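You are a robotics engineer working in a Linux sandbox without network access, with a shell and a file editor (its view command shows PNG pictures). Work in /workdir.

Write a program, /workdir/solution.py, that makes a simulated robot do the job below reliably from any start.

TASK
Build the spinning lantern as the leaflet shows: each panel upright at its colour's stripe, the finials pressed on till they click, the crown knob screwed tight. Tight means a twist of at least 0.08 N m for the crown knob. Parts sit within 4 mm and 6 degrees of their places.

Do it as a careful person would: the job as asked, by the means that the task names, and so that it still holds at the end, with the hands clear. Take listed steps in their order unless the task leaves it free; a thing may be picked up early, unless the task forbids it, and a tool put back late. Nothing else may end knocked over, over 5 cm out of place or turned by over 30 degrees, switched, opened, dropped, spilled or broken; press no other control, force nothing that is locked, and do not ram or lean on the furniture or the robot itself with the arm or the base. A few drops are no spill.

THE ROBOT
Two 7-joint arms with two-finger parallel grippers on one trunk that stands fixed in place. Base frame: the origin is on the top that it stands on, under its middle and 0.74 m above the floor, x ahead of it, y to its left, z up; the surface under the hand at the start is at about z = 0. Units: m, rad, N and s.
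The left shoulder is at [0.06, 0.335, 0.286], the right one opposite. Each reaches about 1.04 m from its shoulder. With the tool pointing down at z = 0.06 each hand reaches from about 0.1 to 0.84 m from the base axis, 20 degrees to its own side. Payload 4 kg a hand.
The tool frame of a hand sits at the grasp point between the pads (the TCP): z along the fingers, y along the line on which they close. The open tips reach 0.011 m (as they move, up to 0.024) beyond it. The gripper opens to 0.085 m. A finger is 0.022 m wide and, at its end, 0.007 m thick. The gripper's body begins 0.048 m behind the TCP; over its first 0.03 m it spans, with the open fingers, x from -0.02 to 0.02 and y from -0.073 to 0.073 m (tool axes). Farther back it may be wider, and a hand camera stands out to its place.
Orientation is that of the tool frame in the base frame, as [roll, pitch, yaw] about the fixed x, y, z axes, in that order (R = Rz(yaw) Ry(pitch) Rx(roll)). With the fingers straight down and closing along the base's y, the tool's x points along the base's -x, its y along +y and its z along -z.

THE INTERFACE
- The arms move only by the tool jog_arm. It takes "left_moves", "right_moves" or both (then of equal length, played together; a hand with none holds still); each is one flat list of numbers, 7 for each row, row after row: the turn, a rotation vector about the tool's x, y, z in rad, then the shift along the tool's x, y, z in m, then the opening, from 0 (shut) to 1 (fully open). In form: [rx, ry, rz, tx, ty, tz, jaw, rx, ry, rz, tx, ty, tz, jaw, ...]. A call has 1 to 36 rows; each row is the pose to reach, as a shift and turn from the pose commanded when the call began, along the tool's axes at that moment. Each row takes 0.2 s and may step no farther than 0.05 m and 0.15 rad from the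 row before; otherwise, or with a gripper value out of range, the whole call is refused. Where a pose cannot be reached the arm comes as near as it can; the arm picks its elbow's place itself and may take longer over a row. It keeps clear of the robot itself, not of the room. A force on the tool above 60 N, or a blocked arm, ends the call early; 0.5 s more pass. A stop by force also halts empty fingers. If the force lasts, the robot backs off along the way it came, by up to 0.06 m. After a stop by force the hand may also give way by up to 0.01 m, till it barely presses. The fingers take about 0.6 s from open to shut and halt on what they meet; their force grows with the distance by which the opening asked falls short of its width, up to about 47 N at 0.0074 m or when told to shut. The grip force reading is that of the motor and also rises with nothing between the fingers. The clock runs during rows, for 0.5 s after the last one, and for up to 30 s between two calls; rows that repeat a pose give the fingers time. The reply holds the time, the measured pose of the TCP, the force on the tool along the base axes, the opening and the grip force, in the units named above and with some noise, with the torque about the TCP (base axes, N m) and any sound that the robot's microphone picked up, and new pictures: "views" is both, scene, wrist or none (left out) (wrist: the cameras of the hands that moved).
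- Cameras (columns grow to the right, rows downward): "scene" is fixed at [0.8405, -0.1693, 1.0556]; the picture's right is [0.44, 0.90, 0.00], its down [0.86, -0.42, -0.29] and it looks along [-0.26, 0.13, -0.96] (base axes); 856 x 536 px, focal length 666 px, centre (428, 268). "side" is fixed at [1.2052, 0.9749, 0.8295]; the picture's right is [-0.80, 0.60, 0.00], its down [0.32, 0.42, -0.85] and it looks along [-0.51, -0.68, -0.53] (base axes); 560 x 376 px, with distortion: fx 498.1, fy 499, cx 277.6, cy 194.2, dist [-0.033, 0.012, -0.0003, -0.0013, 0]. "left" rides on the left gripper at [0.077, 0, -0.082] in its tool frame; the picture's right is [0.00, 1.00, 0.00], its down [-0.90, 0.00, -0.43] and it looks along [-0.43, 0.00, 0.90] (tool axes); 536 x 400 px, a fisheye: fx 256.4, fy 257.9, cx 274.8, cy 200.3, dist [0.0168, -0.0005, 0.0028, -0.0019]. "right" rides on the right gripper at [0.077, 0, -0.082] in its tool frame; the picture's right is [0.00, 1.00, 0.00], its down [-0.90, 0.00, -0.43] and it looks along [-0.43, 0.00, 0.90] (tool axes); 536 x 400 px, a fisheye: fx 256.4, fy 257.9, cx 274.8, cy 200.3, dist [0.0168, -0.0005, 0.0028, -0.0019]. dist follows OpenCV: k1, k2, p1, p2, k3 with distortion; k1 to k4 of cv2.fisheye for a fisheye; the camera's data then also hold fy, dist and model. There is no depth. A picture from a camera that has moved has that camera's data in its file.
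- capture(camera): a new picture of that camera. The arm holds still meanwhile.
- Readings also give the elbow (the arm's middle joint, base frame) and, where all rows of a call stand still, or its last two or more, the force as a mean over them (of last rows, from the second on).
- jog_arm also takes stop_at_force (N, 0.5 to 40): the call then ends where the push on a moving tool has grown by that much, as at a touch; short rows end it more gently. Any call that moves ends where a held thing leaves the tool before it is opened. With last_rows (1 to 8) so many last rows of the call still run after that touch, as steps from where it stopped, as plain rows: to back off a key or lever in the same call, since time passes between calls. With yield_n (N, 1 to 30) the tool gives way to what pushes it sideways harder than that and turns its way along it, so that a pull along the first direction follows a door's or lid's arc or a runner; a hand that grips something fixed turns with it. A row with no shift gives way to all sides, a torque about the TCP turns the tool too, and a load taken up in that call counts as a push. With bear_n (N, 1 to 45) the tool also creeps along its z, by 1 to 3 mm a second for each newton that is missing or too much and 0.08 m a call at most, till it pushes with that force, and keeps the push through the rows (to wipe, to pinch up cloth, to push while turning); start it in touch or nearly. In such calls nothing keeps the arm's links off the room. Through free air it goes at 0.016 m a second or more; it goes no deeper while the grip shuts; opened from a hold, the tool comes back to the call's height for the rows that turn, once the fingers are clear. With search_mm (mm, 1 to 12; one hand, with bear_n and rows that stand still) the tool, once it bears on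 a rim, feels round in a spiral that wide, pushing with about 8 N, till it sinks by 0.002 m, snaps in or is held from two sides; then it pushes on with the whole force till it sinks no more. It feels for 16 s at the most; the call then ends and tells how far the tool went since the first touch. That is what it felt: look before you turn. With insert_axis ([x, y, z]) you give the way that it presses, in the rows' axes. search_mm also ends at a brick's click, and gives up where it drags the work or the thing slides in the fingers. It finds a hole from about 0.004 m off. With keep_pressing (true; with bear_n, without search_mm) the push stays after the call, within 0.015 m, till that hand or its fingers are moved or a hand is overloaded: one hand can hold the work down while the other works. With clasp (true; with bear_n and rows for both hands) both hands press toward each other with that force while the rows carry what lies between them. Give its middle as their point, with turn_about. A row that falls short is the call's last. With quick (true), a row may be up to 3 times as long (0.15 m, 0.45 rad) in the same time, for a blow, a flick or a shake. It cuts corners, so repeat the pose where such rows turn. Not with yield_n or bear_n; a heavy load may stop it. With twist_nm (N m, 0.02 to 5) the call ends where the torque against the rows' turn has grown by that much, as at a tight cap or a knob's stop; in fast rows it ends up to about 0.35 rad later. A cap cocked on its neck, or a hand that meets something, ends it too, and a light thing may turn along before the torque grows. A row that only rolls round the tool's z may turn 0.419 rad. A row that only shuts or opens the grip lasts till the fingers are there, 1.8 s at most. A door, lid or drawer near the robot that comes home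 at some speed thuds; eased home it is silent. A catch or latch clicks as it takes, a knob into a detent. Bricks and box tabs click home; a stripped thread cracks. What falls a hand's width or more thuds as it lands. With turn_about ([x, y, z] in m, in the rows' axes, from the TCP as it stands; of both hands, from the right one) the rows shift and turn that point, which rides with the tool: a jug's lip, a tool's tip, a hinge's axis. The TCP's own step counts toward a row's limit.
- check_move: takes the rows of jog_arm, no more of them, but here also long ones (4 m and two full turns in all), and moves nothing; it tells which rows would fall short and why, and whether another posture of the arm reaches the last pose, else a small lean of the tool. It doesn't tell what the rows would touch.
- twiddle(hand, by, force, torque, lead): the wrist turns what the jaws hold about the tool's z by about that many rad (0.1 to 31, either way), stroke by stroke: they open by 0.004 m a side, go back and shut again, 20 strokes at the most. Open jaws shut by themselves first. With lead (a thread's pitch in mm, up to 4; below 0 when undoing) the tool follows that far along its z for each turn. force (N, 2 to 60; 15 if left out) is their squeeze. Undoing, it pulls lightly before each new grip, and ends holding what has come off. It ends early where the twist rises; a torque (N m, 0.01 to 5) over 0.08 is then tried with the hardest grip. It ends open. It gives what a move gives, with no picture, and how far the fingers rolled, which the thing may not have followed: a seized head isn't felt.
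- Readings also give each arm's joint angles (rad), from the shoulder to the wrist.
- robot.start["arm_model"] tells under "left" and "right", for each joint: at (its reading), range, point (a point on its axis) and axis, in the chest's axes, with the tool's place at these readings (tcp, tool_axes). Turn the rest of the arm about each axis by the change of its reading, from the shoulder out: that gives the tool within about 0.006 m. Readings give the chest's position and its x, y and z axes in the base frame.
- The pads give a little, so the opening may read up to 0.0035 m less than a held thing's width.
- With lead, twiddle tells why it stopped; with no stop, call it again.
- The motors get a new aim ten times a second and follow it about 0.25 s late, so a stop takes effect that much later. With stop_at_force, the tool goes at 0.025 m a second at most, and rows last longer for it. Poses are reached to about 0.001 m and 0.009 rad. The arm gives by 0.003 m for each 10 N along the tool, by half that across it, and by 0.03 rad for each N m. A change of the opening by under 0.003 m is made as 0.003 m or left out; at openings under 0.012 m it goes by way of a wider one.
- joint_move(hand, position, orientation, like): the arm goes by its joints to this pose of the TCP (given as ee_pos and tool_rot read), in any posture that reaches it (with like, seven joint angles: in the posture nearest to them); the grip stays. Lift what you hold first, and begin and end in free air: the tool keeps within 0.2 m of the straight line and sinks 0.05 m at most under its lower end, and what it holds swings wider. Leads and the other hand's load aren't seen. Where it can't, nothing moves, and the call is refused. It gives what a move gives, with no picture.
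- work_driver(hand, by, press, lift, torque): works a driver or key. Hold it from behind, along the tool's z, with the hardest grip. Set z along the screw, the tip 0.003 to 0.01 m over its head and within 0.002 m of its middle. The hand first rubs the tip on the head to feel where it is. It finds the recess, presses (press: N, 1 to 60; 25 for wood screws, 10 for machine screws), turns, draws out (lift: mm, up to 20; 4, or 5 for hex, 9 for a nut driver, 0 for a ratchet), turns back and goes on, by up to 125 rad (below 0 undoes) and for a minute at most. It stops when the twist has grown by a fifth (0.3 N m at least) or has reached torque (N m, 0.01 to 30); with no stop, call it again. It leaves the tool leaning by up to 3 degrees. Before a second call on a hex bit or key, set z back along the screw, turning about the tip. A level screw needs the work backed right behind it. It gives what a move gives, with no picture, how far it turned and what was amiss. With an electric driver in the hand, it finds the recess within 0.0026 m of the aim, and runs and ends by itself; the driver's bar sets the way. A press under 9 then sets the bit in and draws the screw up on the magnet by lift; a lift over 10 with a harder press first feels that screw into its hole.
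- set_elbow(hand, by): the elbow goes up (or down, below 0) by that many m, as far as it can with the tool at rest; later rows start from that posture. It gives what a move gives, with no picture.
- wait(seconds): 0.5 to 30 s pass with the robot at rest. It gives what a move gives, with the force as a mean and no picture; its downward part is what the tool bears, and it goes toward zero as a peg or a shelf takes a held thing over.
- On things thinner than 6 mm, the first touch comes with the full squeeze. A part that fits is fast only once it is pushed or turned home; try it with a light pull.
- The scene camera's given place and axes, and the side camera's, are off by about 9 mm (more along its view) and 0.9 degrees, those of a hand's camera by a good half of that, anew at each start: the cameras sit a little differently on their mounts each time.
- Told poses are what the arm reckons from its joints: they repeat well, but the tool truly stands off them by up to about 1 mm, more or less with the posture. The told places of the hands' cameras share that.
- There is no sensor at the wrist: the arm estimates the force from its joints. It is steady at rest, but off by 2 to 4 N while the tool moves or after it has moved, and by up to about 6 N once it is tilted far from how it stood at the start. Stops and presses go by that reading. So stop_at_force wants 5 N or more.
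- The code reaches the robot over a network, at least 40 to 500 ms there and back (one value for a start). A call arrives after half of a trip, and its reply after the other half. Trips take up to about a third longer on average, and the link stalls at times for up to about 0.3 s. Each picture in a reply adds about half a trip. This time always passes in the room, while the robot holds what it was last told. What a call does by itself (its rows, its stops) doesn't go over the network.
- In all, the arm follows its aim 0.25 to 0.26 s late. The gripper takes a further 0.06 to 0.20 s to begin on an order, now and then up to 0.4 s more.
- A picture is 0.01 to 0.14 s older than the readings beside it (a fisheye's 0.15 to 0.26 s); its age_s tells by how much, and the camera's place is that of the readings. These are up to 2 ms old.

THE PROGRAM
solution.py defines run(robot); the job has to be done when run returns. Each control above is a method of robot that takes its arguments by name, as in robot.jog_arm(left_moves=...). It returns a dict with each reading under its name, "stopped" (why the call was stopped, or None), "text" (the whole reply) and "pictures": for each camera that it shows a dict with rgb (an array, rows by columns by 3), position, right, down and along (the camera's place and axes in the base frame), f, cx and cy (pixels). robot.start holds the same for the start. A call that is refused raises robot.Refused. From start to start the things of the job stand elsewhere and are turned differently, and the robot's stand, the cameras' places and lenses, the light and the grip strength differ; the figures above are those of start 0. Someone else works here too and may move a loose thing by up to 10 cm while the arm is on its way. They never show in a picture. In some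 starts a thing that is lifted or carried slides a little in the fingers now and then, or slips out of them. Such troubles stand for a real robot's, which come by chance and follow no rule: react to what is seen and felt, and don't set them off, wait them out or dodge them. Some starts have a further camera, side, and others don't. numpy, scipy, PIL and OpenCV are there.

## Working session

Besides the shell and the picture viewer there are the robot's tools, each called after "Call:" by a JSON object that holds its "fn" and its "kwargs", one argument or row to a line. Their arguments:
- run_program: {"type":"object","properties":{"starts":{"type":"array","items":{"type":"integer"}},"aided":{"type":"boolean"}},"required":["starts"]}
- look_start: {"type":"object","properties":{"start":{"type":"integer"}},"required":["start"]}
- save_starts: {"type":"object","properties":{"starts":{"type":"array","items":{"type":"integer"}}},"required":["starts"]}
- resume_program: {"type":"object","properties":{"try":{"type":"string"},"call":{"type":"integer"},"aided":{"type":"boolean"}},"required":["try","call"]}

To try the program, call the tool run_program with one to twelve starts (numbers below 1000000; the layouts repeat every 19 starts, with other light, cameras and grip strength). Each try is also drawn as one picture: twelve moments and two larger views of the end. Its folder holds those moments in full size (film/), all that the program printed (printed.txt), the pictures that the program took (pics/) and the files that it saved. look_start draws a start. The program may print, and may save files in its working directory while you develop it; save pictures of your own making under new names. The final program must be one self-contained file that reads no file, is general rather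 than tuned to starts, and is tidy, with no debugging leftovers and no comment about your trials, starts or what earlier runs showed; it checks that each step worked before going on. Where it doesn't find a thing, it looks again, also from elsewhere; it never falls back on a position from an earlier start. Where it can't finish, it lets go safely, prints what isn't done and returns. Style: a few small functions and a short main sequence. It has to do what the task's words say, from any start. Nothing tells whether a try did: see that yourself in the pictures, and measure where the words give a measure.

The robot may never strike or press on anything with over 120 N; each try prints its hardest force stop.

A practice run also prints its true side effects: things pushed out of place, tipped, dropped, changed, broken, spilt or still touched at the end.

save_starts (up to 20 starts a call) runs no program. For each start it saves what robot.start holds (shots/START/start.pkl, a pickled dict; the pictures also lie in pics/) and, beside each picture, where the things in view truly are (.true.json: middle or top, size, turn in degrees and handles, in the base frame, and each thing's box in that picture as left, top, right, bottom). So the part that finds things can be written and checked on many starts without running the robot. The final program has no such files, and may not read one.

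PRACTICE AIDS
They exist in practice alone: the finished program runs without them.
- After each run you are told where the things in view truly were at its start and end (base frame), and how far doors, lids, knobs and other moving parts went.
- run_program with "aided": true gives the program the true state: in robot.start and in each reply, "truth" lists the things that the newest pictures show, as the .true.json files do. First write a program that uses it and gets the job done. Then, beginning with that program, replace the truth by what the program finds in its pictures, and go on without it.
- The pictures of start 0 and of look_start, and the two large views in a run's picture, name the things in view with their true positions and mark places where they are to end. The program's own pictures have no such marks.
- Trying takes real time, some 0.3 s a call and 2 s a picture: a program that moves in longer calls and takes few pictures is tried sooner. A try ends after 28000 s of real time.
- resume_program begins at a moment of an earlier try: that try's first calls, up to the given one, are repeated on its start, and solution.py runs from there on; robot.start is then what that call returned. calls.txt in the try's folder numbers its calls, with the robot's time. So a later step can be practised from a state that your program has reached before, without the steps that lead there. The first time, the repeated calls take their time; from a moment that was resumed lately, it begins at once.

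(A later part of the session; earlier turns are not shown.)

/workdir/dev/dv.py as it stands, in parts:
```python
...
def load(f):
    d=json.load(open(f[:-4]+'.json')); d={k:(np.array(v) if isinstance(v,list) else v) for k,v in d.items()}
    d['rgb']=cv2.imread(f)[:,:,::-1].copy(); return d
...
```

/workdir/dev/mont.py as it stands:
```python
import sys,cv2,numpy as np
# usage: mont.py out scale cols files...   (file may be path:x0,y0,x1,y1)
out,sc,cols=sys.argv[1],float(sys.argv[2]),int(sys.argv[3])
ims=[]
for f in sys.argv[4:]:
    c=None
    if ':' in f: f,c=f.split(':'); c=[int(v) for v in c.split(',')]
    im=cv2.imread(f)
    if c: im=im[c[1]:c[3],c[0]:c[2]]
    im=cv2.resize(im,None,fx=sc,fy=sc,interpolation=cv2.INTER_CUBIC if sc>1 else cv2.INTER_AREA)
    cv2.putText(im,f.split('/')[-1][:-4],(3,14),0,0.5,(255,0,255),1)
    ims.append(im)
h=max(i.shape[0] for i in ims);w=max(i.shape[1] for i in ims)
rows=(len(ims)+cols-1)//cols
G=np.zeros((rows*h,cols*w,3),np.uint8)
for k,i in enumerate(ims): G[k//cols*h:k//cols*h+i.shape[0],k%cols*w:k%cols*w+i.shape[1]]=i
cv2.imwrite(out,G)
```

```bash
cd /workdir; cat src/c_vision.py src/c_zfind.py
```

```text
# ---------------------------------------------------------------- pictures

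GAMMA = 2.2
BLUR = 0.15  # pixels by which all edges of a picture may seem to lie farther in or out


def tint_score(tint, rgb):
    """How much of a tint the colours have; it steps down across an outline of that tint."""
    r, g, b = np.moveaxis(rgb + 12.0, -1, 0)
    if tint == "red":
        return (r - g) / (r + g)
    if tint == "green":
        return (2 * g - r - b) / (2 * g + r + b) * 1.5
    if tint == "blue":
        return (2 * b - r - g) / (2 * b + r + g)
    if tint == "yellow":
        return (np.minimum(r, g) - b) / 255
    if tint == "gold":
        return (np.minimum(r, g) - b) / (np.minimum(r, g) + b)
    if tint == "white":
        least = np.minimum(np.minimum(r, g), b)
        return 0.6 * least / np.maximum(np.maximum(r, g), b) + 0.3 * np.log(least / 255)
    return np.log((r + g + b) / 765) / (2 if tint == "bright" else -2)


class View:
    """A picture with its camera's pose and lens."""

    def __init__(self, picture, pose):
        self.rgb, self.pose = picture["rgb"].astype(np.float32), pose
        self.focal = np.array([picture["f"], picture.get("fy", picture["f"])])
        self.centre = np.array([picture["cx"], picture["cy"]])
        self.fisheye = picture["dist"] if picture.get("model") == "fisheye" else None
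        self.blockers, self.likeness = [], {}

    def project(self, points):
        local = (points - self.pose[:3, 3]) @ self.pose[:3, :3]
        if self.fisheye is None:
            return local[..., :2] / local[..., 2:] * self.focal + self.centre
        off = np.hypot(local[..., 0], local[..., 1]) + 1e-12
        angle = np.arctan2(off, local[..., 2]).clip(0, 1.45)
        bent = angle * np.polyval(np.r_[self.fisheye[::-1], 1], angle ** 2)
        return local[..., :2] * (bent / off)[..., None] * self.focal + self.centre

    def shows(self, pixels, margin=3):
        height, width = self.rgb.shape[:2]
        inside = np.all((pixels > margin) & (pixels < [width - margin, height - margin]), axis=-1)
        if self.fisheye is not None:
            inside &= np.linalg.norm(pixels - self.centre, axis=-1) < 0.49 * width - margin
        return inside

    def colours(self, pixels):
        pixels = pixels.astype(np.float32)
        return cv2.remap(self.rgb, pixels[..., 0], pixels[..., 1], cv2.INTER_CUBIC, borderMode=cv2.BORDER_REPLICATE).clip(0, 255)


def outline(view, solids, pose):
    """The visible outline of a part: points in its own frame, their tints and their normals in the picture."""
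    eye = apply(inv(pose), view.pose[:3, 3])
    pixel = 1 / view.focal[0]
    rims = [(solid, *solid.rim(eye, 2.5 * pixel)) for solid in solids if solid.tint]
    owner = np.concatenate([[solids.index(solid)] * len(points) for solid, points, _ in rims])
    points, out = (np.vstack([rim[k] for rim in rims]) for k in (1, 2))
    palette = np.array([solid.tint or "" for solid in solids])
    tints = palette[owner]
    rays, depth = unit(points - eye), np.linalg.norm(points - eye, axis=1)
    outer = rays + 2 * pixel * out
    others = owner != np.arange(len(solids))[:, None]
    hidden = np.array([solid.entry(eye, rays) for solid in solids]) < depth - 0.4 * MM
    beside = np.where(others, [solid.entry(eye, outer) - 1e-7 * k for k, solid in enumerate(solids)], np.inf)
    crowded = (beside < depth - 2 * MM) & [solid.distance(points) > 0.2 * MM for solid in solids]
    alike = np.isfinite(beside.min(0)) & (palette[beside.argmin(0)] == tints)
    keep = ~(np.any(others & (hidden | crowded), axis=0) | alike)
    for blockers, where in view.blockers:
        local = inv(where) @ pose
        for solid in blockers:
            for probe in (rays - 2 * pixel * out, outer):
                keep &= solid.entry(apply(local, eye), probe @ local[:3, :3].T) > depth + 2 * MM
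    pixels = view.project(apply(pose, points))
    ahead = view.project(apply(pose, points + 0.1 * MM * np.cross(rays, out))) - pixels
    normals = unit(ahead[:, ::-1] * [1, -1])
    normals *= np.sign(np.sum(normals * (view.project(apply(pose, points + 0.1 * MM * out)) - pixels), 1))[:, None]
    keep &= view.shows(pixels)
    return points[keep], tints[keep], pixels[keep], normals[keep]


def find_edges(view, tints, pixels, normals, reach):
    """For each outline pixel, the offset along its normal to the best edge of its tint, and that edge's weight."""
    offsets = np.arange(-reach - 2.5, reach + 2.75, 0.5)
    line = pixels[:, None] + offsets[:, None] * normals[:, None]
    sideways = normals[:, None, ::-1] * [1, -1]
    colours = sum(view.colours(line + k * sideways) for k in (-1, 0, 1)) / 3
    scores = np.zeros(colours.shape[:2])
    for tint in set(tints):
        scores[tints == tint] = tint_score(tint, colours[tints == tint])
    contrast = scores[:, :-6] - scores[:, 6:]
    contrast[tints == "steel"] = np.abs(contrast[tints == "steel"])
    light = 255 * (colours / 255) ** GAMMA
    step = unit(light[:, :-6] - light[:, 6:])[:, 2:-2]
    rise = light[:, 2:-4] - light[:, 4:-2]
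    before, slope, after = (np.sum(rise[:, 2 + k:rise.shape[1] - 2 + k] * step, -1) for k in (-1, 0, 1))
    sharp = np.linalg.norm(colours[:, 4:-6] - colours[:, 6:-4], axis=-1)
    peak = (slope >= before) & (slope >= after) & (slope > 0)
    weight = np.clip(contrast[:, 2:-2] / 0.12, 0, 1) * np.clip(sharp / 8, 0, 1) * peak
    merit = weight * np.sqrt(np.clip(contrast[:, 2:-2], 0, 0.4)) / (1 + (offsets[5:-5] / reach) ** 2)
    best = np.arange(len(pixels)), merit.argmax(1)
    fine = 0.25 * (after - before)[best] / np.maximum((2 * slope - before - after)[best], 1e-6)
    return offsets[5:-5][best[1]] + fine.clip(-0.25, 0.25), weight[best]


class Fit:
    """A fitted pose, and the share of the outline that the pictures bear out."""

    def __init__(self, pose, support, count):
        self.pose, self.support, self.count = pose, support, count


def settle(views, solids, arrange, freedoms, reaches):
    """Finds the x, kept near 0, for which the outline at the pose arrange(x) lies on the pictures' edges."""
    x = np.zeros(freedoms)
    for reach in reaches:
        found = []
        for view in views:
            points, tints, pixels, normals = outline(view, solids, arrange(x))
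            if len(points):
                offsets, weights = find_edges(view, tints, pixels, normals, reach)
                found.append((view, points, normals, pixels + offsets[:, None] * normals, weights))
        if not found:
            return Fit(arrange(x), 0.0, 0)

        def misfit(pose):
            return np.concatenate([np.sum((v.project(apply(pose, p)) - goal) * n, 1) for v, p, n, goal, _ in found])

        weights = np.concatenate([f[4] for f in found])
        errors = misfit(arrange(x))
        slopes = np.array([misfit(arrange(x + 0.01 * axis)) - errors for axis in np.eye(freedoms)]).T / 0.01
        slopes, step = np.c_[slopes, np.full(len(errors), BLUR)], np.zeros(freedoms + 1)
        for scale in np.geomspace(reach, max(0.15 * reach, 0.4), 6):
            trust = weights / (1 + ((errors + slopes @ step) / scale) ** 2) ** 2 / max(1, 0.25 * reach) ** 2
            step = -np.linalg.solve(slopes.T * trust @ slopes + np.eye(freedoms + 1), slopes.T @ (trust * errors) + np.r_[x, 0])
        x += step[:-1]
    return Fit(arrange(x), float(np.mean(weights / (1 + misfit(arrange(x)) ** 4))), len(weights))


def fit(views, solids, start, slack, reaches=(8, 5, 3, 2, 2), frame=None):
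    """Fits a part's pose. slack tells how free it is along (mm) and about (degrees) the axes of frame, by default its own."""
    frame = start if frame is None else frame
    scale, local = np.asarray(slack) * np.repeat([MM, DEG], 3), inv(frame) @ start
    return settle(views, solids, lambda x: frame @ from_six(x * scale) @ local, 6, reaches)


def fit_camera(views, plinth):
    """Fits the plinth together with the camera's seat on the hand that took the views; gives both."""
    scale = np.r_[4 * MM, 4 * MM, 6 * MM, 0.6 * DEG, 0.6 * DEG, 0.6 * DEG, 10 * MM, 10 * MM, 5 * DEG]

    def arrange(x):
        x = x * scale
        for view in views:
            view.pose = view.tool @ MOUNT @ from_six(x[:6])
        return plinth @ shift(*x[6:8]) @ turn(z=x[8])

    return settle(views, PLINTH.solids, arrange, 9, (14, 12, 8, 6, 4, 3, 2, 2)), inv(views[0].tool) @ views[0].pose


# ---------------------------------------------------------------- searching

TABLE = np.array([[0.36, -0.56], [0.76, 0.64]])
CELL = 2 * MM
LIKENESS = {"red": (0.2, 0.4), "green": (0.2, 0.35), "blue": (0.1, 0.3), "yellow": (0.17, 0.32), "gold": (0.2, 0.4),
            "white": (0.25, 0.45), "dark": (0.3, 0.55)}


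class Thing:
    """A part, where it is, and the views that showed it there."""

    def __init__(self, part, pose, views=()):
        self.part, self.pose, self.views = part, pose, list(views)

    @property
    def middle(self):
        return apply(self.pose, (0, 0, 0.45 * self.part.size[2]))

    @property
    def skin(self):
        return apply(self.pose, self.part.skin)

    def covers(self, point):
        return self.part.bulk.distance(apply(inv(self.pose), point)) < 5 * MM


def around(point, radius):
    return np.asarray(point[:2]) + [[-radius], [radius]]


def tint_map(views, tint, points):
    """How like the tint a level grid of points looks, as a mean over the views that show it."""
    total, weight = 0.0, 1e-6
    for view in views:
        if tint not in view.likeness:
            view.likeness[tint] = np.interp(tint_score(tint, view.rgb), LIKENESS[tint], (0, 1)).astype(np.float32)
        coarse = cv2.resize(points, None, fx=0.25, fy=0.25, interpolation=cv2.INTER_AREA)
        pixels = view.project(coarse)
        trust = view.shows(pixels) / np.sum((coarse - view.pose[:3, 3]) ** 2, axis=-1)
        fine = cv2.resize(np.dstack([pixels, trust]).astype(np.float32), points.shape[1::-1])
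        total = total + fine[..., 2] * cv2.remap(view.likeness[tint], fine[..., 0], fine[..., 1], cv2.INTER_LINEAR)
        weight = weight + fine[..., 2]
    return total / weight


def stencil(part, height, tint, yaw):
    """The part's cross-section in that tint, less a band round it; it sums to zero."""
    half = int(np.hypot(*part.size[:2]) / 2 / CELL) + 6
    x, y = np.mgrid[-half:half + 1, -half:half + 1] * CELL
    points = apply(turn(z=-yaw), np.dstack([x, y, np.full_like(x, height)]))
    inside = np.any([solid.distance(points) < CELL / 3 for solid in part.solids if solid.tint == tint], axis=0)
    near, far = (cv2.dilate(inside.astype(np.uint8), cv2.getStructuringElement(cv2.MORPH_ELLIPSE, (size, size))) for size in (3, 9))
    return (inside / inside.sum() - (far - near) / np.sum(far - near)).astype(np.float32)


def likely_places(views, part, zone, count):
    """Rough upright poses where the pictures look most like the part, best first."""
    rows, columns = 4 * np.ceil((zone[1] - zone[0]) / (4 * CELL)).astype(int)
    x, y = np.mgrid[:rows, :columns] * CELL + zone[0][:, None, None]
    maps = {(height, tint): tint_map(views, tint, np.dstack([x, y, np.full_like(x, part.level + height)]))
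            for height in part.slices for tint in {solid.tint for solid in part.solids if solid.tint in LIKENESS and solid.spans(height)}}
    yaws = np.arange(0, part.period or 1e-3, (10 if part is PLINTH else 5) * DEG)
    scores = np.array([np.mean([cv2.filter2D(likeness, -1, stencil(part, *key, yaw), borderType=cv2.BORDER_REPLICATE)
                                for key, likeness in maps.items()], axis=0) for yaw in yaws])
    best, places = scores.max(0), []
    while len(places) < count and best.max() > 0.05:
        cell = np.unravel_index(best.argmax(), best.shape)
        places.append(shift(x[cell], y[cell], part.level) @ turn(z=yaws[scores[:, cell[0], cell[1]].argmax()]))
        best[np.hypot(x - x[cell], y - y[cell]) < 0.7 * part.size[:2].max()] = 0
    return places


def refit(views, part, pose, reaches=(8, 5, 3, 2, 2), rise=4):
    """Fits a part that rests on something, in the nearest views that show it."""
    middle = Thing(part, pose).middle
    views = sorted((view for view in views if view.shows(view.project(middle))), key=lambda view: np.linalg.norm(view.pose[:3, 3] - middle))
    lean = part.lean if tilt_of(pose) < 1 else 5
    return fit(views[:4], part.solids, pose, (6, 6, 0.05 if part.racked else rise, lean, lean, 20), reaches, shift(*middle))


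def fit_at(views, part, place):
    """The best fit at a rough place; the small round parts may have toppled."""
    starts = [place]
    if part in (FINIAL, KNOB):
        starts += [place @ shift(z=part.width / 2) @ turn(z=way * DEG) @ turn(y=np.pi / 2) @ shift(z=-part.slices[0]) for way in range(0, 360, 45)]
    if part in PANELS.values():
        starts = [place @ shift(x=aside * MM) @ turn(z=yaw * DEG) for aside in (-5, 0, 5) for yaw in (-12, 0, 12)]
    best = max((refit(views, part, start, (9, 6, 4, 3)) for start in starts), key=lambda found: found.support)
    return refit(views, part, best.pose, (4, 3, 2, 2))


def search(views, part, zone, known, count=1):
    """Up to count things of a kind, none of them where a known thing is."""
    places = [place for place in likely_places(views, part, zone, count + 20) if not any(thing.covers(Thing(part, place).middle) for thing in known)]
    things = []
    for found in sorted((fit_at(views, part, place) for place in places[:count + 4]), key=lambda found: -found.support):
        thing = Thing(part, found.pose, views)
        thing.support = found.support  #DBG
        if found.support > 0.52 and found.count > 25 and not any(other.covers(thing.middle) for other in known + things):
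            things.append(thing)
    return things[:count]
```

```bash
cd /workdir; cat src/d_arm.py dev/dbg.py dev/collect.py dev/dv.py dev/ld.py
```

```text
# ---------------------------------------------------------------- arms

WIDEST = 0.085
DOWN = turn(y=np.pi)
MOUNT = shift(0.077, 0, -0.0815) @ turn(y=-25.5 * DEG) @ turn(z=np.pi / 2)


def hand_pose(position, yaw, pitch=0.0):
    """The fingers down, the camera at yaw 0 on the robot's side; pitch swings the wrist away from the camera's side."""
    return shift(*position) @ turn(z=yaw) @ turn(y=pitch) @ DOWN


def hand_yaw(pose):
    return yaw_of(pose @ DOWN)


class Arm:
    """One arm with its gripper and camera."""

    def __init__(self, robot, name):
        self.robot, self.name = robot, name
        self.side = 1 if name == "left" else -1
        self.shoulder = np.array([0.06, 0.335 * self.side, 0.286])
        self.camera = MOUNT
        self.read(robot.start)
        self.aim, self.opening = self.pose, WIDEST

    def read(self, reply):
        self.reply = reply
        axes = Rotation.from_euler("xyz", reply[self.name + "_tool_rot"])
        self.pose = shift(*reply[self.name + "_ee_pos"]) @ turn(*axes.as_rotvec())
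        self.gap = reply[self.name + "_finger_gap"]
        self.force = np.array(reply[self.name + "_ft_force"])

    def bearing(self, pose):
        return np.arctan2(*(pose[:3, 3] - self.shoulder)[1::-1])

    def twist(self, pose):
        """How far the wrist is from the middle of its travel at this pose."""
        return wrap(hand_yaw(pose) - self.bearing(pose) - np.pi)

    def play(self, poses, **options):
        """Runs through the poses; tells why it stopped early, if it did."""
        rows = [np.r_[to_six(inv(self.aim) @ pose)[[3, 4, 5, 0, 1, 2]], self.opening / WIDEST] for pose in poses]
        self.read(self.robot.jog_arm(**{self.name + "_moves": np.concatenate(rows).tolist()}, **options))
        self.aim = self.pose if self.reply["stopped"] or "bear_n" in options else poses[-1]
        return self.reply["stopped"]

    def path(self, start, goal, step):
        """Poses along a straight line, with the wrist turning the way that stays within its travel."""
        yaw = self.twist(goal) - self.twist(start) + self.bearing(goal) - self.bearing(start)
        lean = to_six(inv(start) @ turn(z=-yaw) @ goal)[3:]
        line = goal[:3, 3] - start[:3, 3]
        count = int(max(np.linalg.norm(line) / step, (abs(yaw) + np.linalg.norm(lean)) / 0.145)) + 1
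        poses = []
        for part in np.arange(1, count + 1) / count:
            poses.append(turn(z=yaw * part) @ start @ turn(*lean * part))
            poses[-1][:3, 3] = start[:3, 3] + line * part
        return poses

    def move(self, *goals, step=0.045, **options):
        """Goes through the goals in straight lines; tells why it stopped early, if it did."""
        poses = [self.aim]
        for goal in goals:
            poses += self.path(poses[-1], goal, step)
        poses = poses[1:] + ([] if options else poses[-1:])
        for first in range(0, len(poses), 20):
            if self.play(poses[first:first + 20], **options):
                break
        return self.reply["stopped"]

    def grip(self, opening):
        self.opening = float(np.clip(opening, 0, WIDEST))
        self.play([self.aim])

    def snap(self):
        view = View(self.robot.capture(camera=self.name)["pictures"][self.name], self.pose @ self.camera)
        view.tool, view.blockers = self.pose, [(fingers(self.gap), self.pose)]
        return view

import pickle, time
def A(*a): return np.array(a,float)
def s6(p): 
    s=to_six(p); return '[%.1f %.1f %.1f | %.2f %.2f %.2f]'%(*(s[:3]*1e3),*(s[3:]/DEG))
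np.set_printoptions(precision=4,suppress=True,linewidth=200)
SHOTS=[]
def shot(H,label):
    pic=H.robot.capture(camera=H.name)['pictures'][H.name]
    SHOTS.append(dict(label=label,pic=pic,pose=H.pose,gap=H.gap,hand=H.name,q=H.reply[H.name+'_joint angles']))
    pickle.dump(SHOTS,open('shots.pkl','wb'))
def log(*a):
    with open('log.txt','a') as f: print(*a,file=f)
def st(H,label=''):
    log(H.name[0],label,'t',H.reply['time'],'p',H.pose[:3,3],'err',s6(inv(H.aim)@H.pose),'gap',H.gap,H.reply[H.name+'_gripper_force'],'F',H.force,'q7',H.reply[H.name+'_joint angles'][6],H.reply['stopped'] or '',H.reply.get('sound',''))

def told(p):
    return shift(*p['position'])@turn(*Rotation.from_matrix(np.array([p['right'],p['down'],p['along']]).T).as_rotvec())
def run(robot):
    L=Arm(robot,'left');R=Arm(robot,'right')
    p=robot.start['pictures']['scene']
    C=likely_places([View(p,told(p))],PLINTH,TABLE,1)[0][0]
    for H in (L,R):
        H.move(hand_pose((.47,.40*H.side,.3),H.side*60*DEG)); st(H,'park')
    for H in (R,L):
        for yaw,z,back in ((25,.26,0),(100,.2,.02),(180,.11,.04),(265,.2,.02)):
            g=hand_pose(C[:3,3]+A(0,0,z),H.side*yaw*DEG)@shift(x=-back)
            H.move(*([shift(z=.09)@g] if z<.15 else []),g); st(H,'cal'); shot(H,'cal')
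            if z<.15: H.move(shift(z=.09)@g)
        ys=(.22,.44) if H is L else (-.12,-.32)
        for x,y in ((.64,ys[0]),(.50,ys[0]),(.50,ys[1]),(.64,ys[1])):
            H.move(hand_pose((x,y,.22),np.pi)); st(H,'survey'+str(H.reply[H.name+'_elbow'])); shot(H,'survey')
        H.move(hand_pose((.5,.42*H.side,.3),np.pi)); st(H,'park'+str(H.reply[H.name+'_elbow']))
# offline helpers; exec'd after the src parts
import json,glob,pickle,sys
def load(f):
    d=json.load(open(f[:-4]+'.json')); d={k:(np.array(v) if isinstance(v,list) else v) for k,v in d.items()}
    d['rgb']=cv2.imread(f)[:,:,::-1].copy(); return d
def overlay(view,items,size=420,pad=12,label='',box=None,edges=False):
    outs=[outline(view,s,p) for s,p in items]
    allp=np.vstack([o[2] for o in outs]+([view.project(p[:3,3])[None] for s,p in items] if not sum(len(o[2]) for o in outs) else []))
    lo,hi=(allp.min(0)-pad,allp.max(0)+pad) if box is None else (np.array(box[:2]),np.array(box[2:]))
    c=(lo+hi)/2; sc=size/max(hi-lo)
    M=np.array([[sc,0,size/2-sc*c[0]],[0,sc,size/2-sc*c[1]]])
    im=cv2.warpAffine(view.rgb.astype(np.uint8)[:,:,::-1],M,(size,size),flags=cv2.INTER_CUBIC)
    for o in outs:
        if not len(o[2]): continue
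        off,w=find_edges(view,o[1],o[2],o[3],2)
        for p,e,ww in zip(o[2],off,w):
            q=(p*sc+M[:,2]); cv2.circle(im,(int(q[0]*16),int(q[1]*16)),16,(255,255,0) if ww>.4 and abs(e)<1 else (255,0,255),-1,cv2.LINE_AA,4)
    cv2.putText(im,label,(3,14),0,0.45,(0,0,0),3);cv2.putText(im,label,(3,14),0,0.45,(255,255,255),1)
    return im
def grid(ims,cols,f='/tmp/a.png'):
    h=max(i.shape[0] for i in ims);w=max(i.shape[1] for i in ims);rows=(len(ims)+cols-1)//cols
    G=np.zeros((rows*h,cols*w,3),np.uint8)
    for k,i in enumerate(ims): G[k//cols*h:k//cols*h+i.shape[0],k%cols*w:k%cols*w+i.shape[1]]=i
    cv2.imwrite(f,G)
def plane(view,o,ex,ey,w,h,res,g=0.005):
    u=np.arange(-w,w,res); v=np.arange(h,-h,-res)
    P=o+u[None,:,None]*ex+v[:,None,None]*ey
    im=view.colours(view.project(P)).astype(np.uint8)[:,:,::-1].copy()
    for k in range(-int(w/g),int(w/g)+1):
        for j in range(-int(h/g),int(h/g)+1):
            x,y=int(round((k*g+w)/res)),int(round((h-j*g)/res))
            cv2.circle(im,(x,y),1 if (k%2 or j%2) else 2,(255,255,0) if k and j else (255,0,255),-1)
    return im
def s6(p): 
    s=to_six(p); return '[%.1f %.1f %.1f | %.2f %.2f %.2f]'%(*(s[:3]*1e3),*(s[3:]/DEG))
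def A(*a): return np.array(a,float)
np.set_printoptions(precision=3,suppress=True,linewidth=200)
def told(p):
    return shift(*p['position'])@turn(*Rotation.from_matrix(np.array([p['right'],p['down'],p['along']]).T).as_rotvec())
CORR0={'left':from_six(np.r_[A(.243,-.7,1.26)*1e-3,A(.397,.127,.043)*DEG]),'right':from_six(np.r_[A(-1.543,5.927,11.44)*1e-3,A(-.36,-.318,.443)*DEG])}
def V0(f):
    p=load('/workdir/runs/'+f+'.png'); return View(p,told(p)@CORR0[f.split('_')[-1]])
def VS(s): return View(s['pic'],s['pose']@MOUNT@CORR0[s['hand']])
def tune(fn,par,groups,free=None,its=(4,3,2,2),prior=1.5):
    """groups: [views,pose,slack]"""
    from scipy.spatial import cKDTree
    names=free or list(par); p0=np.array([par[k] for k in names],float); p=p0.copy()
    mk=lambda p: fn(**{**par,**dict(zip(names,p))})
    xs=[np.zeros(6) for g in groups]
    for g in groups:
        g[0]=[v for v in g[0] if len(outline(v,mk(p),g[1])[0])>30]
        g.append(fit(g[0],mk(p),g[1],g[2]).pose); g[2]=np.asarray(g[2])*np.repeat([MM,DEG],3)
    for g,x in zip(groups,xs): x[:]=to_six(inv(g[1])@g[3])/g[2]
    for reach in its:
        M=mk(p);E=[]
        for gi,g in enumerate(groups):
            for v in g[0]:
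                pts,ti,px,n=outline(v,M,g[1]@from_six(xs[gi]*g[2])); off,w=find_edges(v,ti,px,n,reach); E.append((gi,v,px+off[:,None]*n,w,px,n))
        def res(z):
            M=mk(z[:len(p)]);o=[]
            for gi,v,goal,w,px0,n0 in E:
                g=groups[gi]; pts,ti,px,n=outline(v,M,g[1]@from_six(z[len(p)+6*gi:len(p)+6*gi+6]*g[2]))
                d,j=cKDTree(np.c_[px,n*3]).query(np.c_[px0,n0*3]); o.append(np.sum((px[j]-goal)*n[j],1)*(d<2.5))
            return np.concatenate(o)
        z=np.r_[p,np.concatenate(xs)]; w=np.concatenate([e[3] for e in E]); r=res(z)
        hs=np.r_[np.full(len(p),.15),np.concatenate([np.minimum(1,np.array([2e-4]*3+[3e-3]*3)/g[2]) for g in groups])]
        J=np.array([(res(z+h*a)-res(z-h*a))/2/h for h,a in zip(hs,np.eye(len(z)))]).T
        W=np.r_[np.full(len(p),1/prior**2),np.ones(6*len(groups))]; z0=np.r_[p0,np.zeros(6*len(groups))];st=np.zeros(len(z))
        for sc in(reach,1.5,1,.7,.7):
            t=w/(1+((r+J@st)/sc)**2)**2
            st=-np.linalg.solve(J.T*t@J+np.diag(W),J.T@(t*r)+W*(z-z0))
        z+=st;p=z[:len(p)];xs=list(z[len(p):].reshape(-1,6))
    print(fn.__name__,{k:round(float(v),2) for k,v in zip(names,p)})
    ims=[]
    for g,x in zip(groups,xs):
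        g[3]=g[1]@from_six(x*g[2]); print('   ',s6(g[3]),round(fit(g[0],mk(p),g[3],g[2]/np.repeat([MM,DEG],3),reaches=(2,)).support,2))
        ims+=[overlay(v,[(mk(p),g[3])],size=290) for v in g[0]]
    return ims
def dataset(k):
    d=glob.glob(f'/workdir/runs/00[56]_start{k}')[0]
    S=pickle.load(open(d+'/shots.pkl','rb'))
    for s in S:
        v=View(s['pic'],s['pose']@MOUNT); v.tool=s['pose']; v.blockers=[(fingers(s['gap']),s['pose'])]; s['view']=v
    tr=json.load(open(f'/workdir/shots/{k}/pics/000_scene.true.json'))['things']
    return S,tr
import os,glob as _g
for f in sorted(_g.glob('/workdir/src/*.py'))+['/workdir/dev/dv.py']:
    exec(compile(open(f).read(),f,'exec'))
```

View /workdir/start0/pics/000_scene.png

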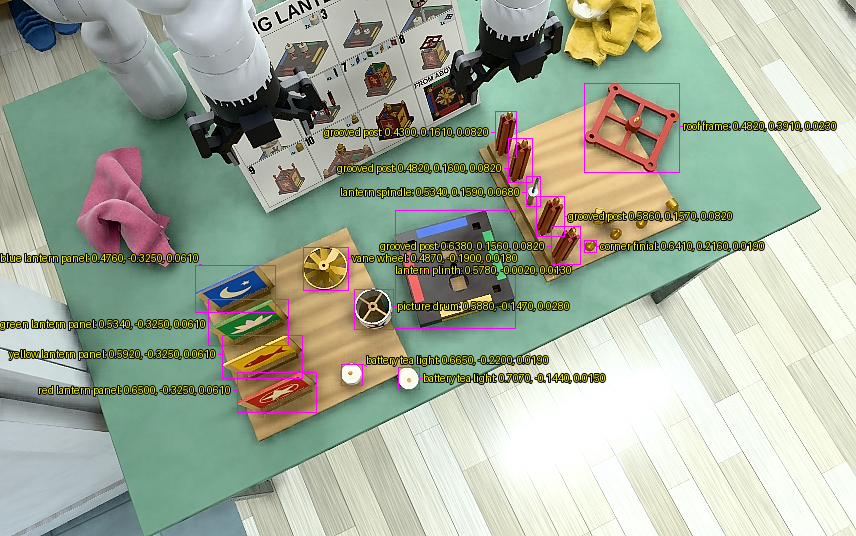

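```bash
cd /workdir; ls runs pics | head -60; cat /tmp/t6.py; python3 -c "
import json
d=json.load(open('shots/0/pics/000_scene.true.json'))
for t in d['things']: print(t)
print({k:v for k,v in d.items() if k!='things'})
" | cut -c1-330
```

```text
pics:

runs:
002_start0
003_start0
004_start0
005_start1
005_start2
005_start3
006_start10
006_start11
006_start12
006_start13
006_start14
006_start15
006_start4
006_start5
006_start6
006_start7
006_start8
006_start9
exec(open('/workdir/dev/ld.py').read())
import time
CAL=pickle.load(open('/workdir/dev/cal.pkl','rb'))
for k in map(int,sys.argv[1:]):
    S,tr=dataset(k)
    for s in S: s['view'].pose=s['pose']@CAL[k,s['hand']]
    t=tr[0]; known=[Thing(PLINTH,shift(*t['centre'][:2])@turn(z=t['yaw']*DEG))]
    t0=time.time();line=[]
    V=[s['view'] for s in S]
    for part,n in KIT.items():
        F=search(V,part,TABLE,known,n+1); known+=F[:n]
        T=[t for t in tr if all(w in t['name'] for w in part.name.split())]
        o=[]
        for i,f in enumerate(F):
            c=apply(f.pose,(0,0,.011 if part is LIGHT else part.size[2]/2))
            e=min([(c-t['centre'])*1e3 for t in T] or [A(999,0,0)],key=np.linalg.norm)
            tt=min(T,key=lambda t:np.linalg.norm(c-t['centre']))['tilt'] if part is LIGHT else 0
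            o.append(('X' if i>=n else '')+'%.0f'%(f.support*100)+('' if np.linalg.norm(e)<2.5 or (part in(KNOB,FINIAL) and i<n) else '(%.0f %.0f %.0f)'%tuple(e) if np.linalg.norm(e)<15 else '[%.0f %.0f %.0f]'%tuple(c*1e3))+('t%.0f'%(tilt_of(f.pose)/DEG) if tilt_of(f.pose)>.08 else '')+('/%d'%tt if tt else ''))
        line.append(part.name[:3]+' '+' '.join(o)+(' MISSING' if len(F)<n else ''))
    print(k,'|'.join(line),'%.0fs'%(time.time()-t0))
{'name': 'lantern plinth', 'centre': [0.578, -0.002, 0.013], 'size': [0.156, 0.156, 0.026], 'yaw': -10.0, 'tilt': 0, 'foot_top_z': [0.0, 0.026], 'box': [395, 210, 515, 328]}
{'name': 'battery tea light', 'centre': [0.665, -0.22, 0.019], 'size': [0.03, 0.03, 0.022], 'yaw': 90.0, 'tilt': 0, 'foot_top_z': [0.008, 0.03], 'box': [341, 364, 362, 385]}
{'name': 'battery tea light', 'centre': [0.707, -0.144, 0.015], 'size': [0.03, 0.03, 0.022], 'yaw': 28.0, 'tilt': 20, 'foot_top_z': [-0.002, 0.032], 'box': [398, 367, 419, 389]}
{'name': 'lantern spindle', 'centre': [0.534, 0.159, 0.068], 'size': [0.016, 0.016, 0.119], 'yaw': 89.0, 'tilt': 0, 'foot_top_z': [0.008, 0.127], 'box': [526, 176, 540, 206]}
{'name': 'picture drum', 'centre': [0.588, -0.147, 0.028], 'size': [0.057, 0.054, 0.04], 'yaw': -58.0, 'tilt': 0, 'foot_top_z': [0.008, 0.048], 'box': [354, 289, 393, 329]}
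{'name': 'vane wheel', 'centre': [0.487, -0.19, 0.018], 'size': [0.074, 0.071, 0.02], 'yaw': 90.0, 'tilt': 0, 'foot_top_z': [0.008, 0.028], 'box': [303, 247, 348, 290]}
{'name': 'grooved post', 'centre': [0.638, 0.156, 0.082], 'size': [0.018, 0.018, 0.143], 'yaw': 89.0, 'tilt': 0, 'foot_top_z': [0.01, 0.153], 'box': [551, 226, 580, 264]}
{'name': 'grooved post', 'centre': [0.586, 0.157, 0.082], 'size': [0.018, 0.018, 0.143], 'yaw': 89.0, 'tilt': 0, 'foot_top_z': [0.01, 0.153], 'box': [536, 196, 564, 236]}
{'name': 'grooved post', 'centre': [0.482, 0.16, 0.082], 'size': [0.018, 0.018, 0.143], 'yaw': 89.0, 'tilt': 0, 'foot_top_z': [0.01, 0.153], 'box': [508, 138, 532, 182]}
{'name': 'grooved post', 'centre': [0.43, 0.161, 0.082], 'size': [0.018, 0.018, 0.143], 'yaw': 89.0, 'tilt': 0, 'foot_top_z': [0.01, 0.153], 'box': [495, 111, 516, 157]}
{'name': 'red lantern panel', 'centre': [0.65, -0.325, 0.061], 'size': [0.098, 0.003, 0.105], 'yaw': 90.0, 'tilt': 2, 'foot_top_z': [0.008, 0.113], 'box': [237, 372, 316, 412]}
{'name': 'yellow lantern panel', 'centre': [0.592, -0.325, 0.061], 'size': [0.098, 0.003, 0.105], 'yaw': 90.0, 'tilt': 2, 'foot_top_z': [0.008, 0.113], 'box': [222, 335, 302, 378]}
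{'name': 'green lantern panel', 'centre': [0.534, -0.325, 0.061], 'size': [0.098, 0.003, 0.105], 'yaw': 90.0, 'tilt': 2, 'foot_top_z': [0.008, 0.113], 'box': [208, 299, 288, 345]}
{'name': 'blue lantern panel', 'centre': [0.476, -0.325, 0.061], 'size': [0.098, 0.003, 0.105], 'yaw': 90.0, 'tilt': 2, 'foot_top_z': [0.008, 0.113], 'box': [195, 265, 275, 312]}
{'name': 'roof frame', 'centre': [0.482, 0.391, 0.023], 'size': [0.133, 0.133, 0.03], 'yaw': -143.0, 'tilt': 5, 'foot_top_z': [0.0, 0.046], 'box': [584, 83, 679, 172]}
{'name': 'corner finial', 'centre': [0.641, 0.216, 0.019], 'size': [0.016, 0.016, 0.022], 'yaw': 89.0, 'tilt': 0, 'foot_top_z': [0.008, 0.03], 'box': [584, 240, 596, 252]}
{'time_s': 0.0}
```

```bash
cd /workdir; ls runs/002_start0 runs/002_start0/pics runs/003_start0/pics runs/004_start0/pics | head -120; ls /tmp/*.png; cat runs/006_start4/log.txt | cut -c1-200 | head -30
```

```text
runs/002_start0:
calls.txt
film
film.png
pics
printed.txt
solution.py

runs/002_start0/pics:
000_left.json
000_left.png
000_right.json
000_right.png
000_scene.json
000_scene.png
000_side.json
000_side.png
004_scene.json
004_scene.png
007_left.json
007_left.png
010_left.json
010_left.png
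018_left.json
018_left.png
020_left.json
020_left.png
022_left.json
022_left.png
025_left.json
025_left.png

runs/003_start0/pics:
000_left.json
000_left.png
000_right.json
000_right.png
000_scene.json
000_scene.png
000_side.json
000_side.png
005_right.json
005_right.png
007_right.json
007_right.png
010_right.json
010_right.png
013_right.json
013_right.png
016_right.json
016_right.png
019_right.json
019_right.png
022_right.json
022_right.png
026_right.json
026_right.png
032_left.json
032_left.png
034_left.json
034_left.png
036_left.json
036_left.png
039_left.json
039_left.png
042_left.json
042_left.png
046_left.json
046_left.png
052_left.json
052_left.png

runs/004_start0/pics:
000_left.json
000_left.png
000_right.json
000_right.png
000_scene.json
000_scene.png
000_side.json
000_side.png
004_right.json
004_right.png
006_right.json
006_right.png
009_right.json
009_right.png
011_right.json
011_right.png
014_right.json
014_right.png
026_right.json
026_right.png
028_right.json
028_right.png
030_right.json
030_right.png
034_left.json
034_left.png
036_left.json
036_left.png
039_left.json
039_left.png
041_left.json
041_left.png
044_left.json
044_left.png
046_left.json
046_left.png
049_left.json
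049_left.png
051_left.json
051_left.png
059_left.json
059_left.png
061_left.json
061_left.png
065_right.json
065_right.png
066_left.json
/tmp/a.png
/tmp/b.png
/tmp/m0.png
/tmp/m1.png
/tmp/m2.png
/tmp/m3.png
/tmp/m4.png
l park t 3.7 p [0.4696 0.4002 0.3002] err [0.0 0.4 -0.2 | 0.09 -0.06 0.03] gap 0.0851 0.2 F [ 1.1 -2.  -1.2] q7 2.143  
r park t 6.0 p [ 0.4697 -0.401   0.2998] err [-0.7 -0.8 0.2 | 0.09 0.29 0.19] gap 0.0851 0.1 F [ 0.4  1.9 -2.4] q7 2.054  
r cal t 8.9 p [0.4834 0.0145 0.2591] err [0.8 0.2 0.9 | 0.09 -0.06 0.07] gap 0.0851 0.0 F [-0.9  0.9  0.7] q7 1.7  
r cal t 11.8 p [ 0.4809 -0.0058  0.1997] err [-0.0 0.4 0.3 | 0.03 -0.11 0.07] gap 0.0851 0.0 F [-0.2  0.8 -1. ] q7 0.522  
r cal t 15.3 p [0.4438 0.0138 0.1092] err [-0.2 0.2 0.8 | -0.26 -0.00 0.17] gap 0.0851 0.2 F [1.2 1.  0.1] q7 -0.794  
r cal t 19.8 p [0.4827 0.0334 0.1999] err [0.6 -0.4 0.1 | -0.09 -0.23 -0.09] gap 0.0851 0.1 F [-2.1  0.3 -0.3] q7 -2.058  
r survey[0.351, -0.238, 0.5749] t 22.9 p [ 0.6403 -0.1208  0.2198] err [0.3 0.8 0.2 | -0.09 0.23 0.00] gap 0.0851 0.1 F [-0.3  1.6 -1.2] q7 -0.367  
r survey[0.2471, -0.2579, 0.6563] t 24.6 p [ 0.4994 -0.12    0.22  ] err [-0.6 0.0 0.0 | -0.02 -0.00 0.06] gap 0.0851 0.0 F [-0.6  1.5 -0.5] q7 -0.478  
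r survey[0.2207, -0.335, 0.674] t 26.4 p [ 0.4999 -0.3204  0.2197] err [-0.1 0.4 0.3 | 0.09 -0.11 0.06] gap 0.0851 0.2 F [ 0.9  0.7 -0.2] q7 -0.03  
r survey[0.3353, -0.336, 0.6039] t 28.1 p [ 0.6395 -0.32    0.2194] err [-0.5 0.0 0.6 | 0.03 -0.23 0.11] gap 0.0851 0.1 F [-0.1  2.3  0.5] q7 -0.031  
r park[0.1979, -0.3669, 0.682] t 30.0 p [ 0.4996 -0.4202  0.3   ] err [-0.4 0.2 0.0 | 0.03 0.00 0.11] gap 0.0851 0.1 F [ 1.9  1.2 -0.6] q7 0.197  
l cal t 32.7 p [0.4839 0.0135 0.2602] err [0.3 -0.4 -0.2 | 0.09 -0.17 -0.01] gap 0.0851 0.1 F [ 0.8 -1.7  0.6] q7 1.805  
l cal t 35.6 p [0.4806 0.0334 0.2004] err [0.3 -0.0 -0.4 | -0.21 -0.00 0.10] gap 0.0851 0.0 F [ 1.8 -2.8 -0.2] q7 0.649  
l cal t 39.1 p [0.4435 0.0138 0.1104] err [-0.5 0.2 -0.4 | 0.15 -0.00 -0.11] gap 0.0851 0.1 F [ 0.4 -2.4 -0.9] q7 -0.663  
l cal t 43.5 p [ 0.4817 -0.006   0.2003] err [-0.1 -0.5 -0.3 | -0.09 0.11 0.09] gap 0.0851 0.0 F [-0.3 -1.7  0.4] q7 -1.962  
l survey[0.3381, 0.2759, 0.5969] t 46.6 p [0.6396 0.2202 0.2201] err [-0.4 -0.2 -0.1 | -0.09 -0.17 -0.17] gap 0.0851 0.0 F [-0.2 -2.  -0.3] q7 -0.162  
l survey[0.227, 0.289, 0.67] t 48.4 p [0.4998 0.2198 0.2202] err [-0.2 0.2 -0.2 | -0.09 -0.00 0.23] gap 0.0851 0.1 F [ 0.5 -0.7  0.5] q7 -0.218  
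l survey[0.229, 0.365, 0.669] t 50.5 p [0.4993 0.4404 0.2195] err [-0.7 -0.4 0.5 | -0.21 -0.12 0.23] gap 0.0851 0.1 F [ 1.2 -2.6 -1.3] q7 0.304  
l survey[0.341, 0.3709, 0.596] t 52.1 p [0.6398 0.44   0.2198] err [-0.2 0.0 0.2 | -0.09 -0.23 0.17] gap 0.0851 0.1 F [-1.  -3.1 -0.8] q7 0.255  
l park[0.2021, 0.351, 0.681] t 53.8 p [0.5002 0.4195 0.3005] err [0.2 0.5 -0.5 | -0.09 -0.00 0.17] gap 0.0851 0.0 F [ 1.6 -3.3 -0.2] q7 0.255  
```

```bash
cd /workdir; python3 dev/mont.py /tmp/a.png 1 3 runs/002_start0/pics/007_left.png runs/002_start0/pics/010_left.png runs/002_start0/pics/018_left.png runs/002_start0/pics/020_left.png runs/002_start0/pics/022_left.png runs/002_start0/pics/025_left.png
```

```text
(no output)
```

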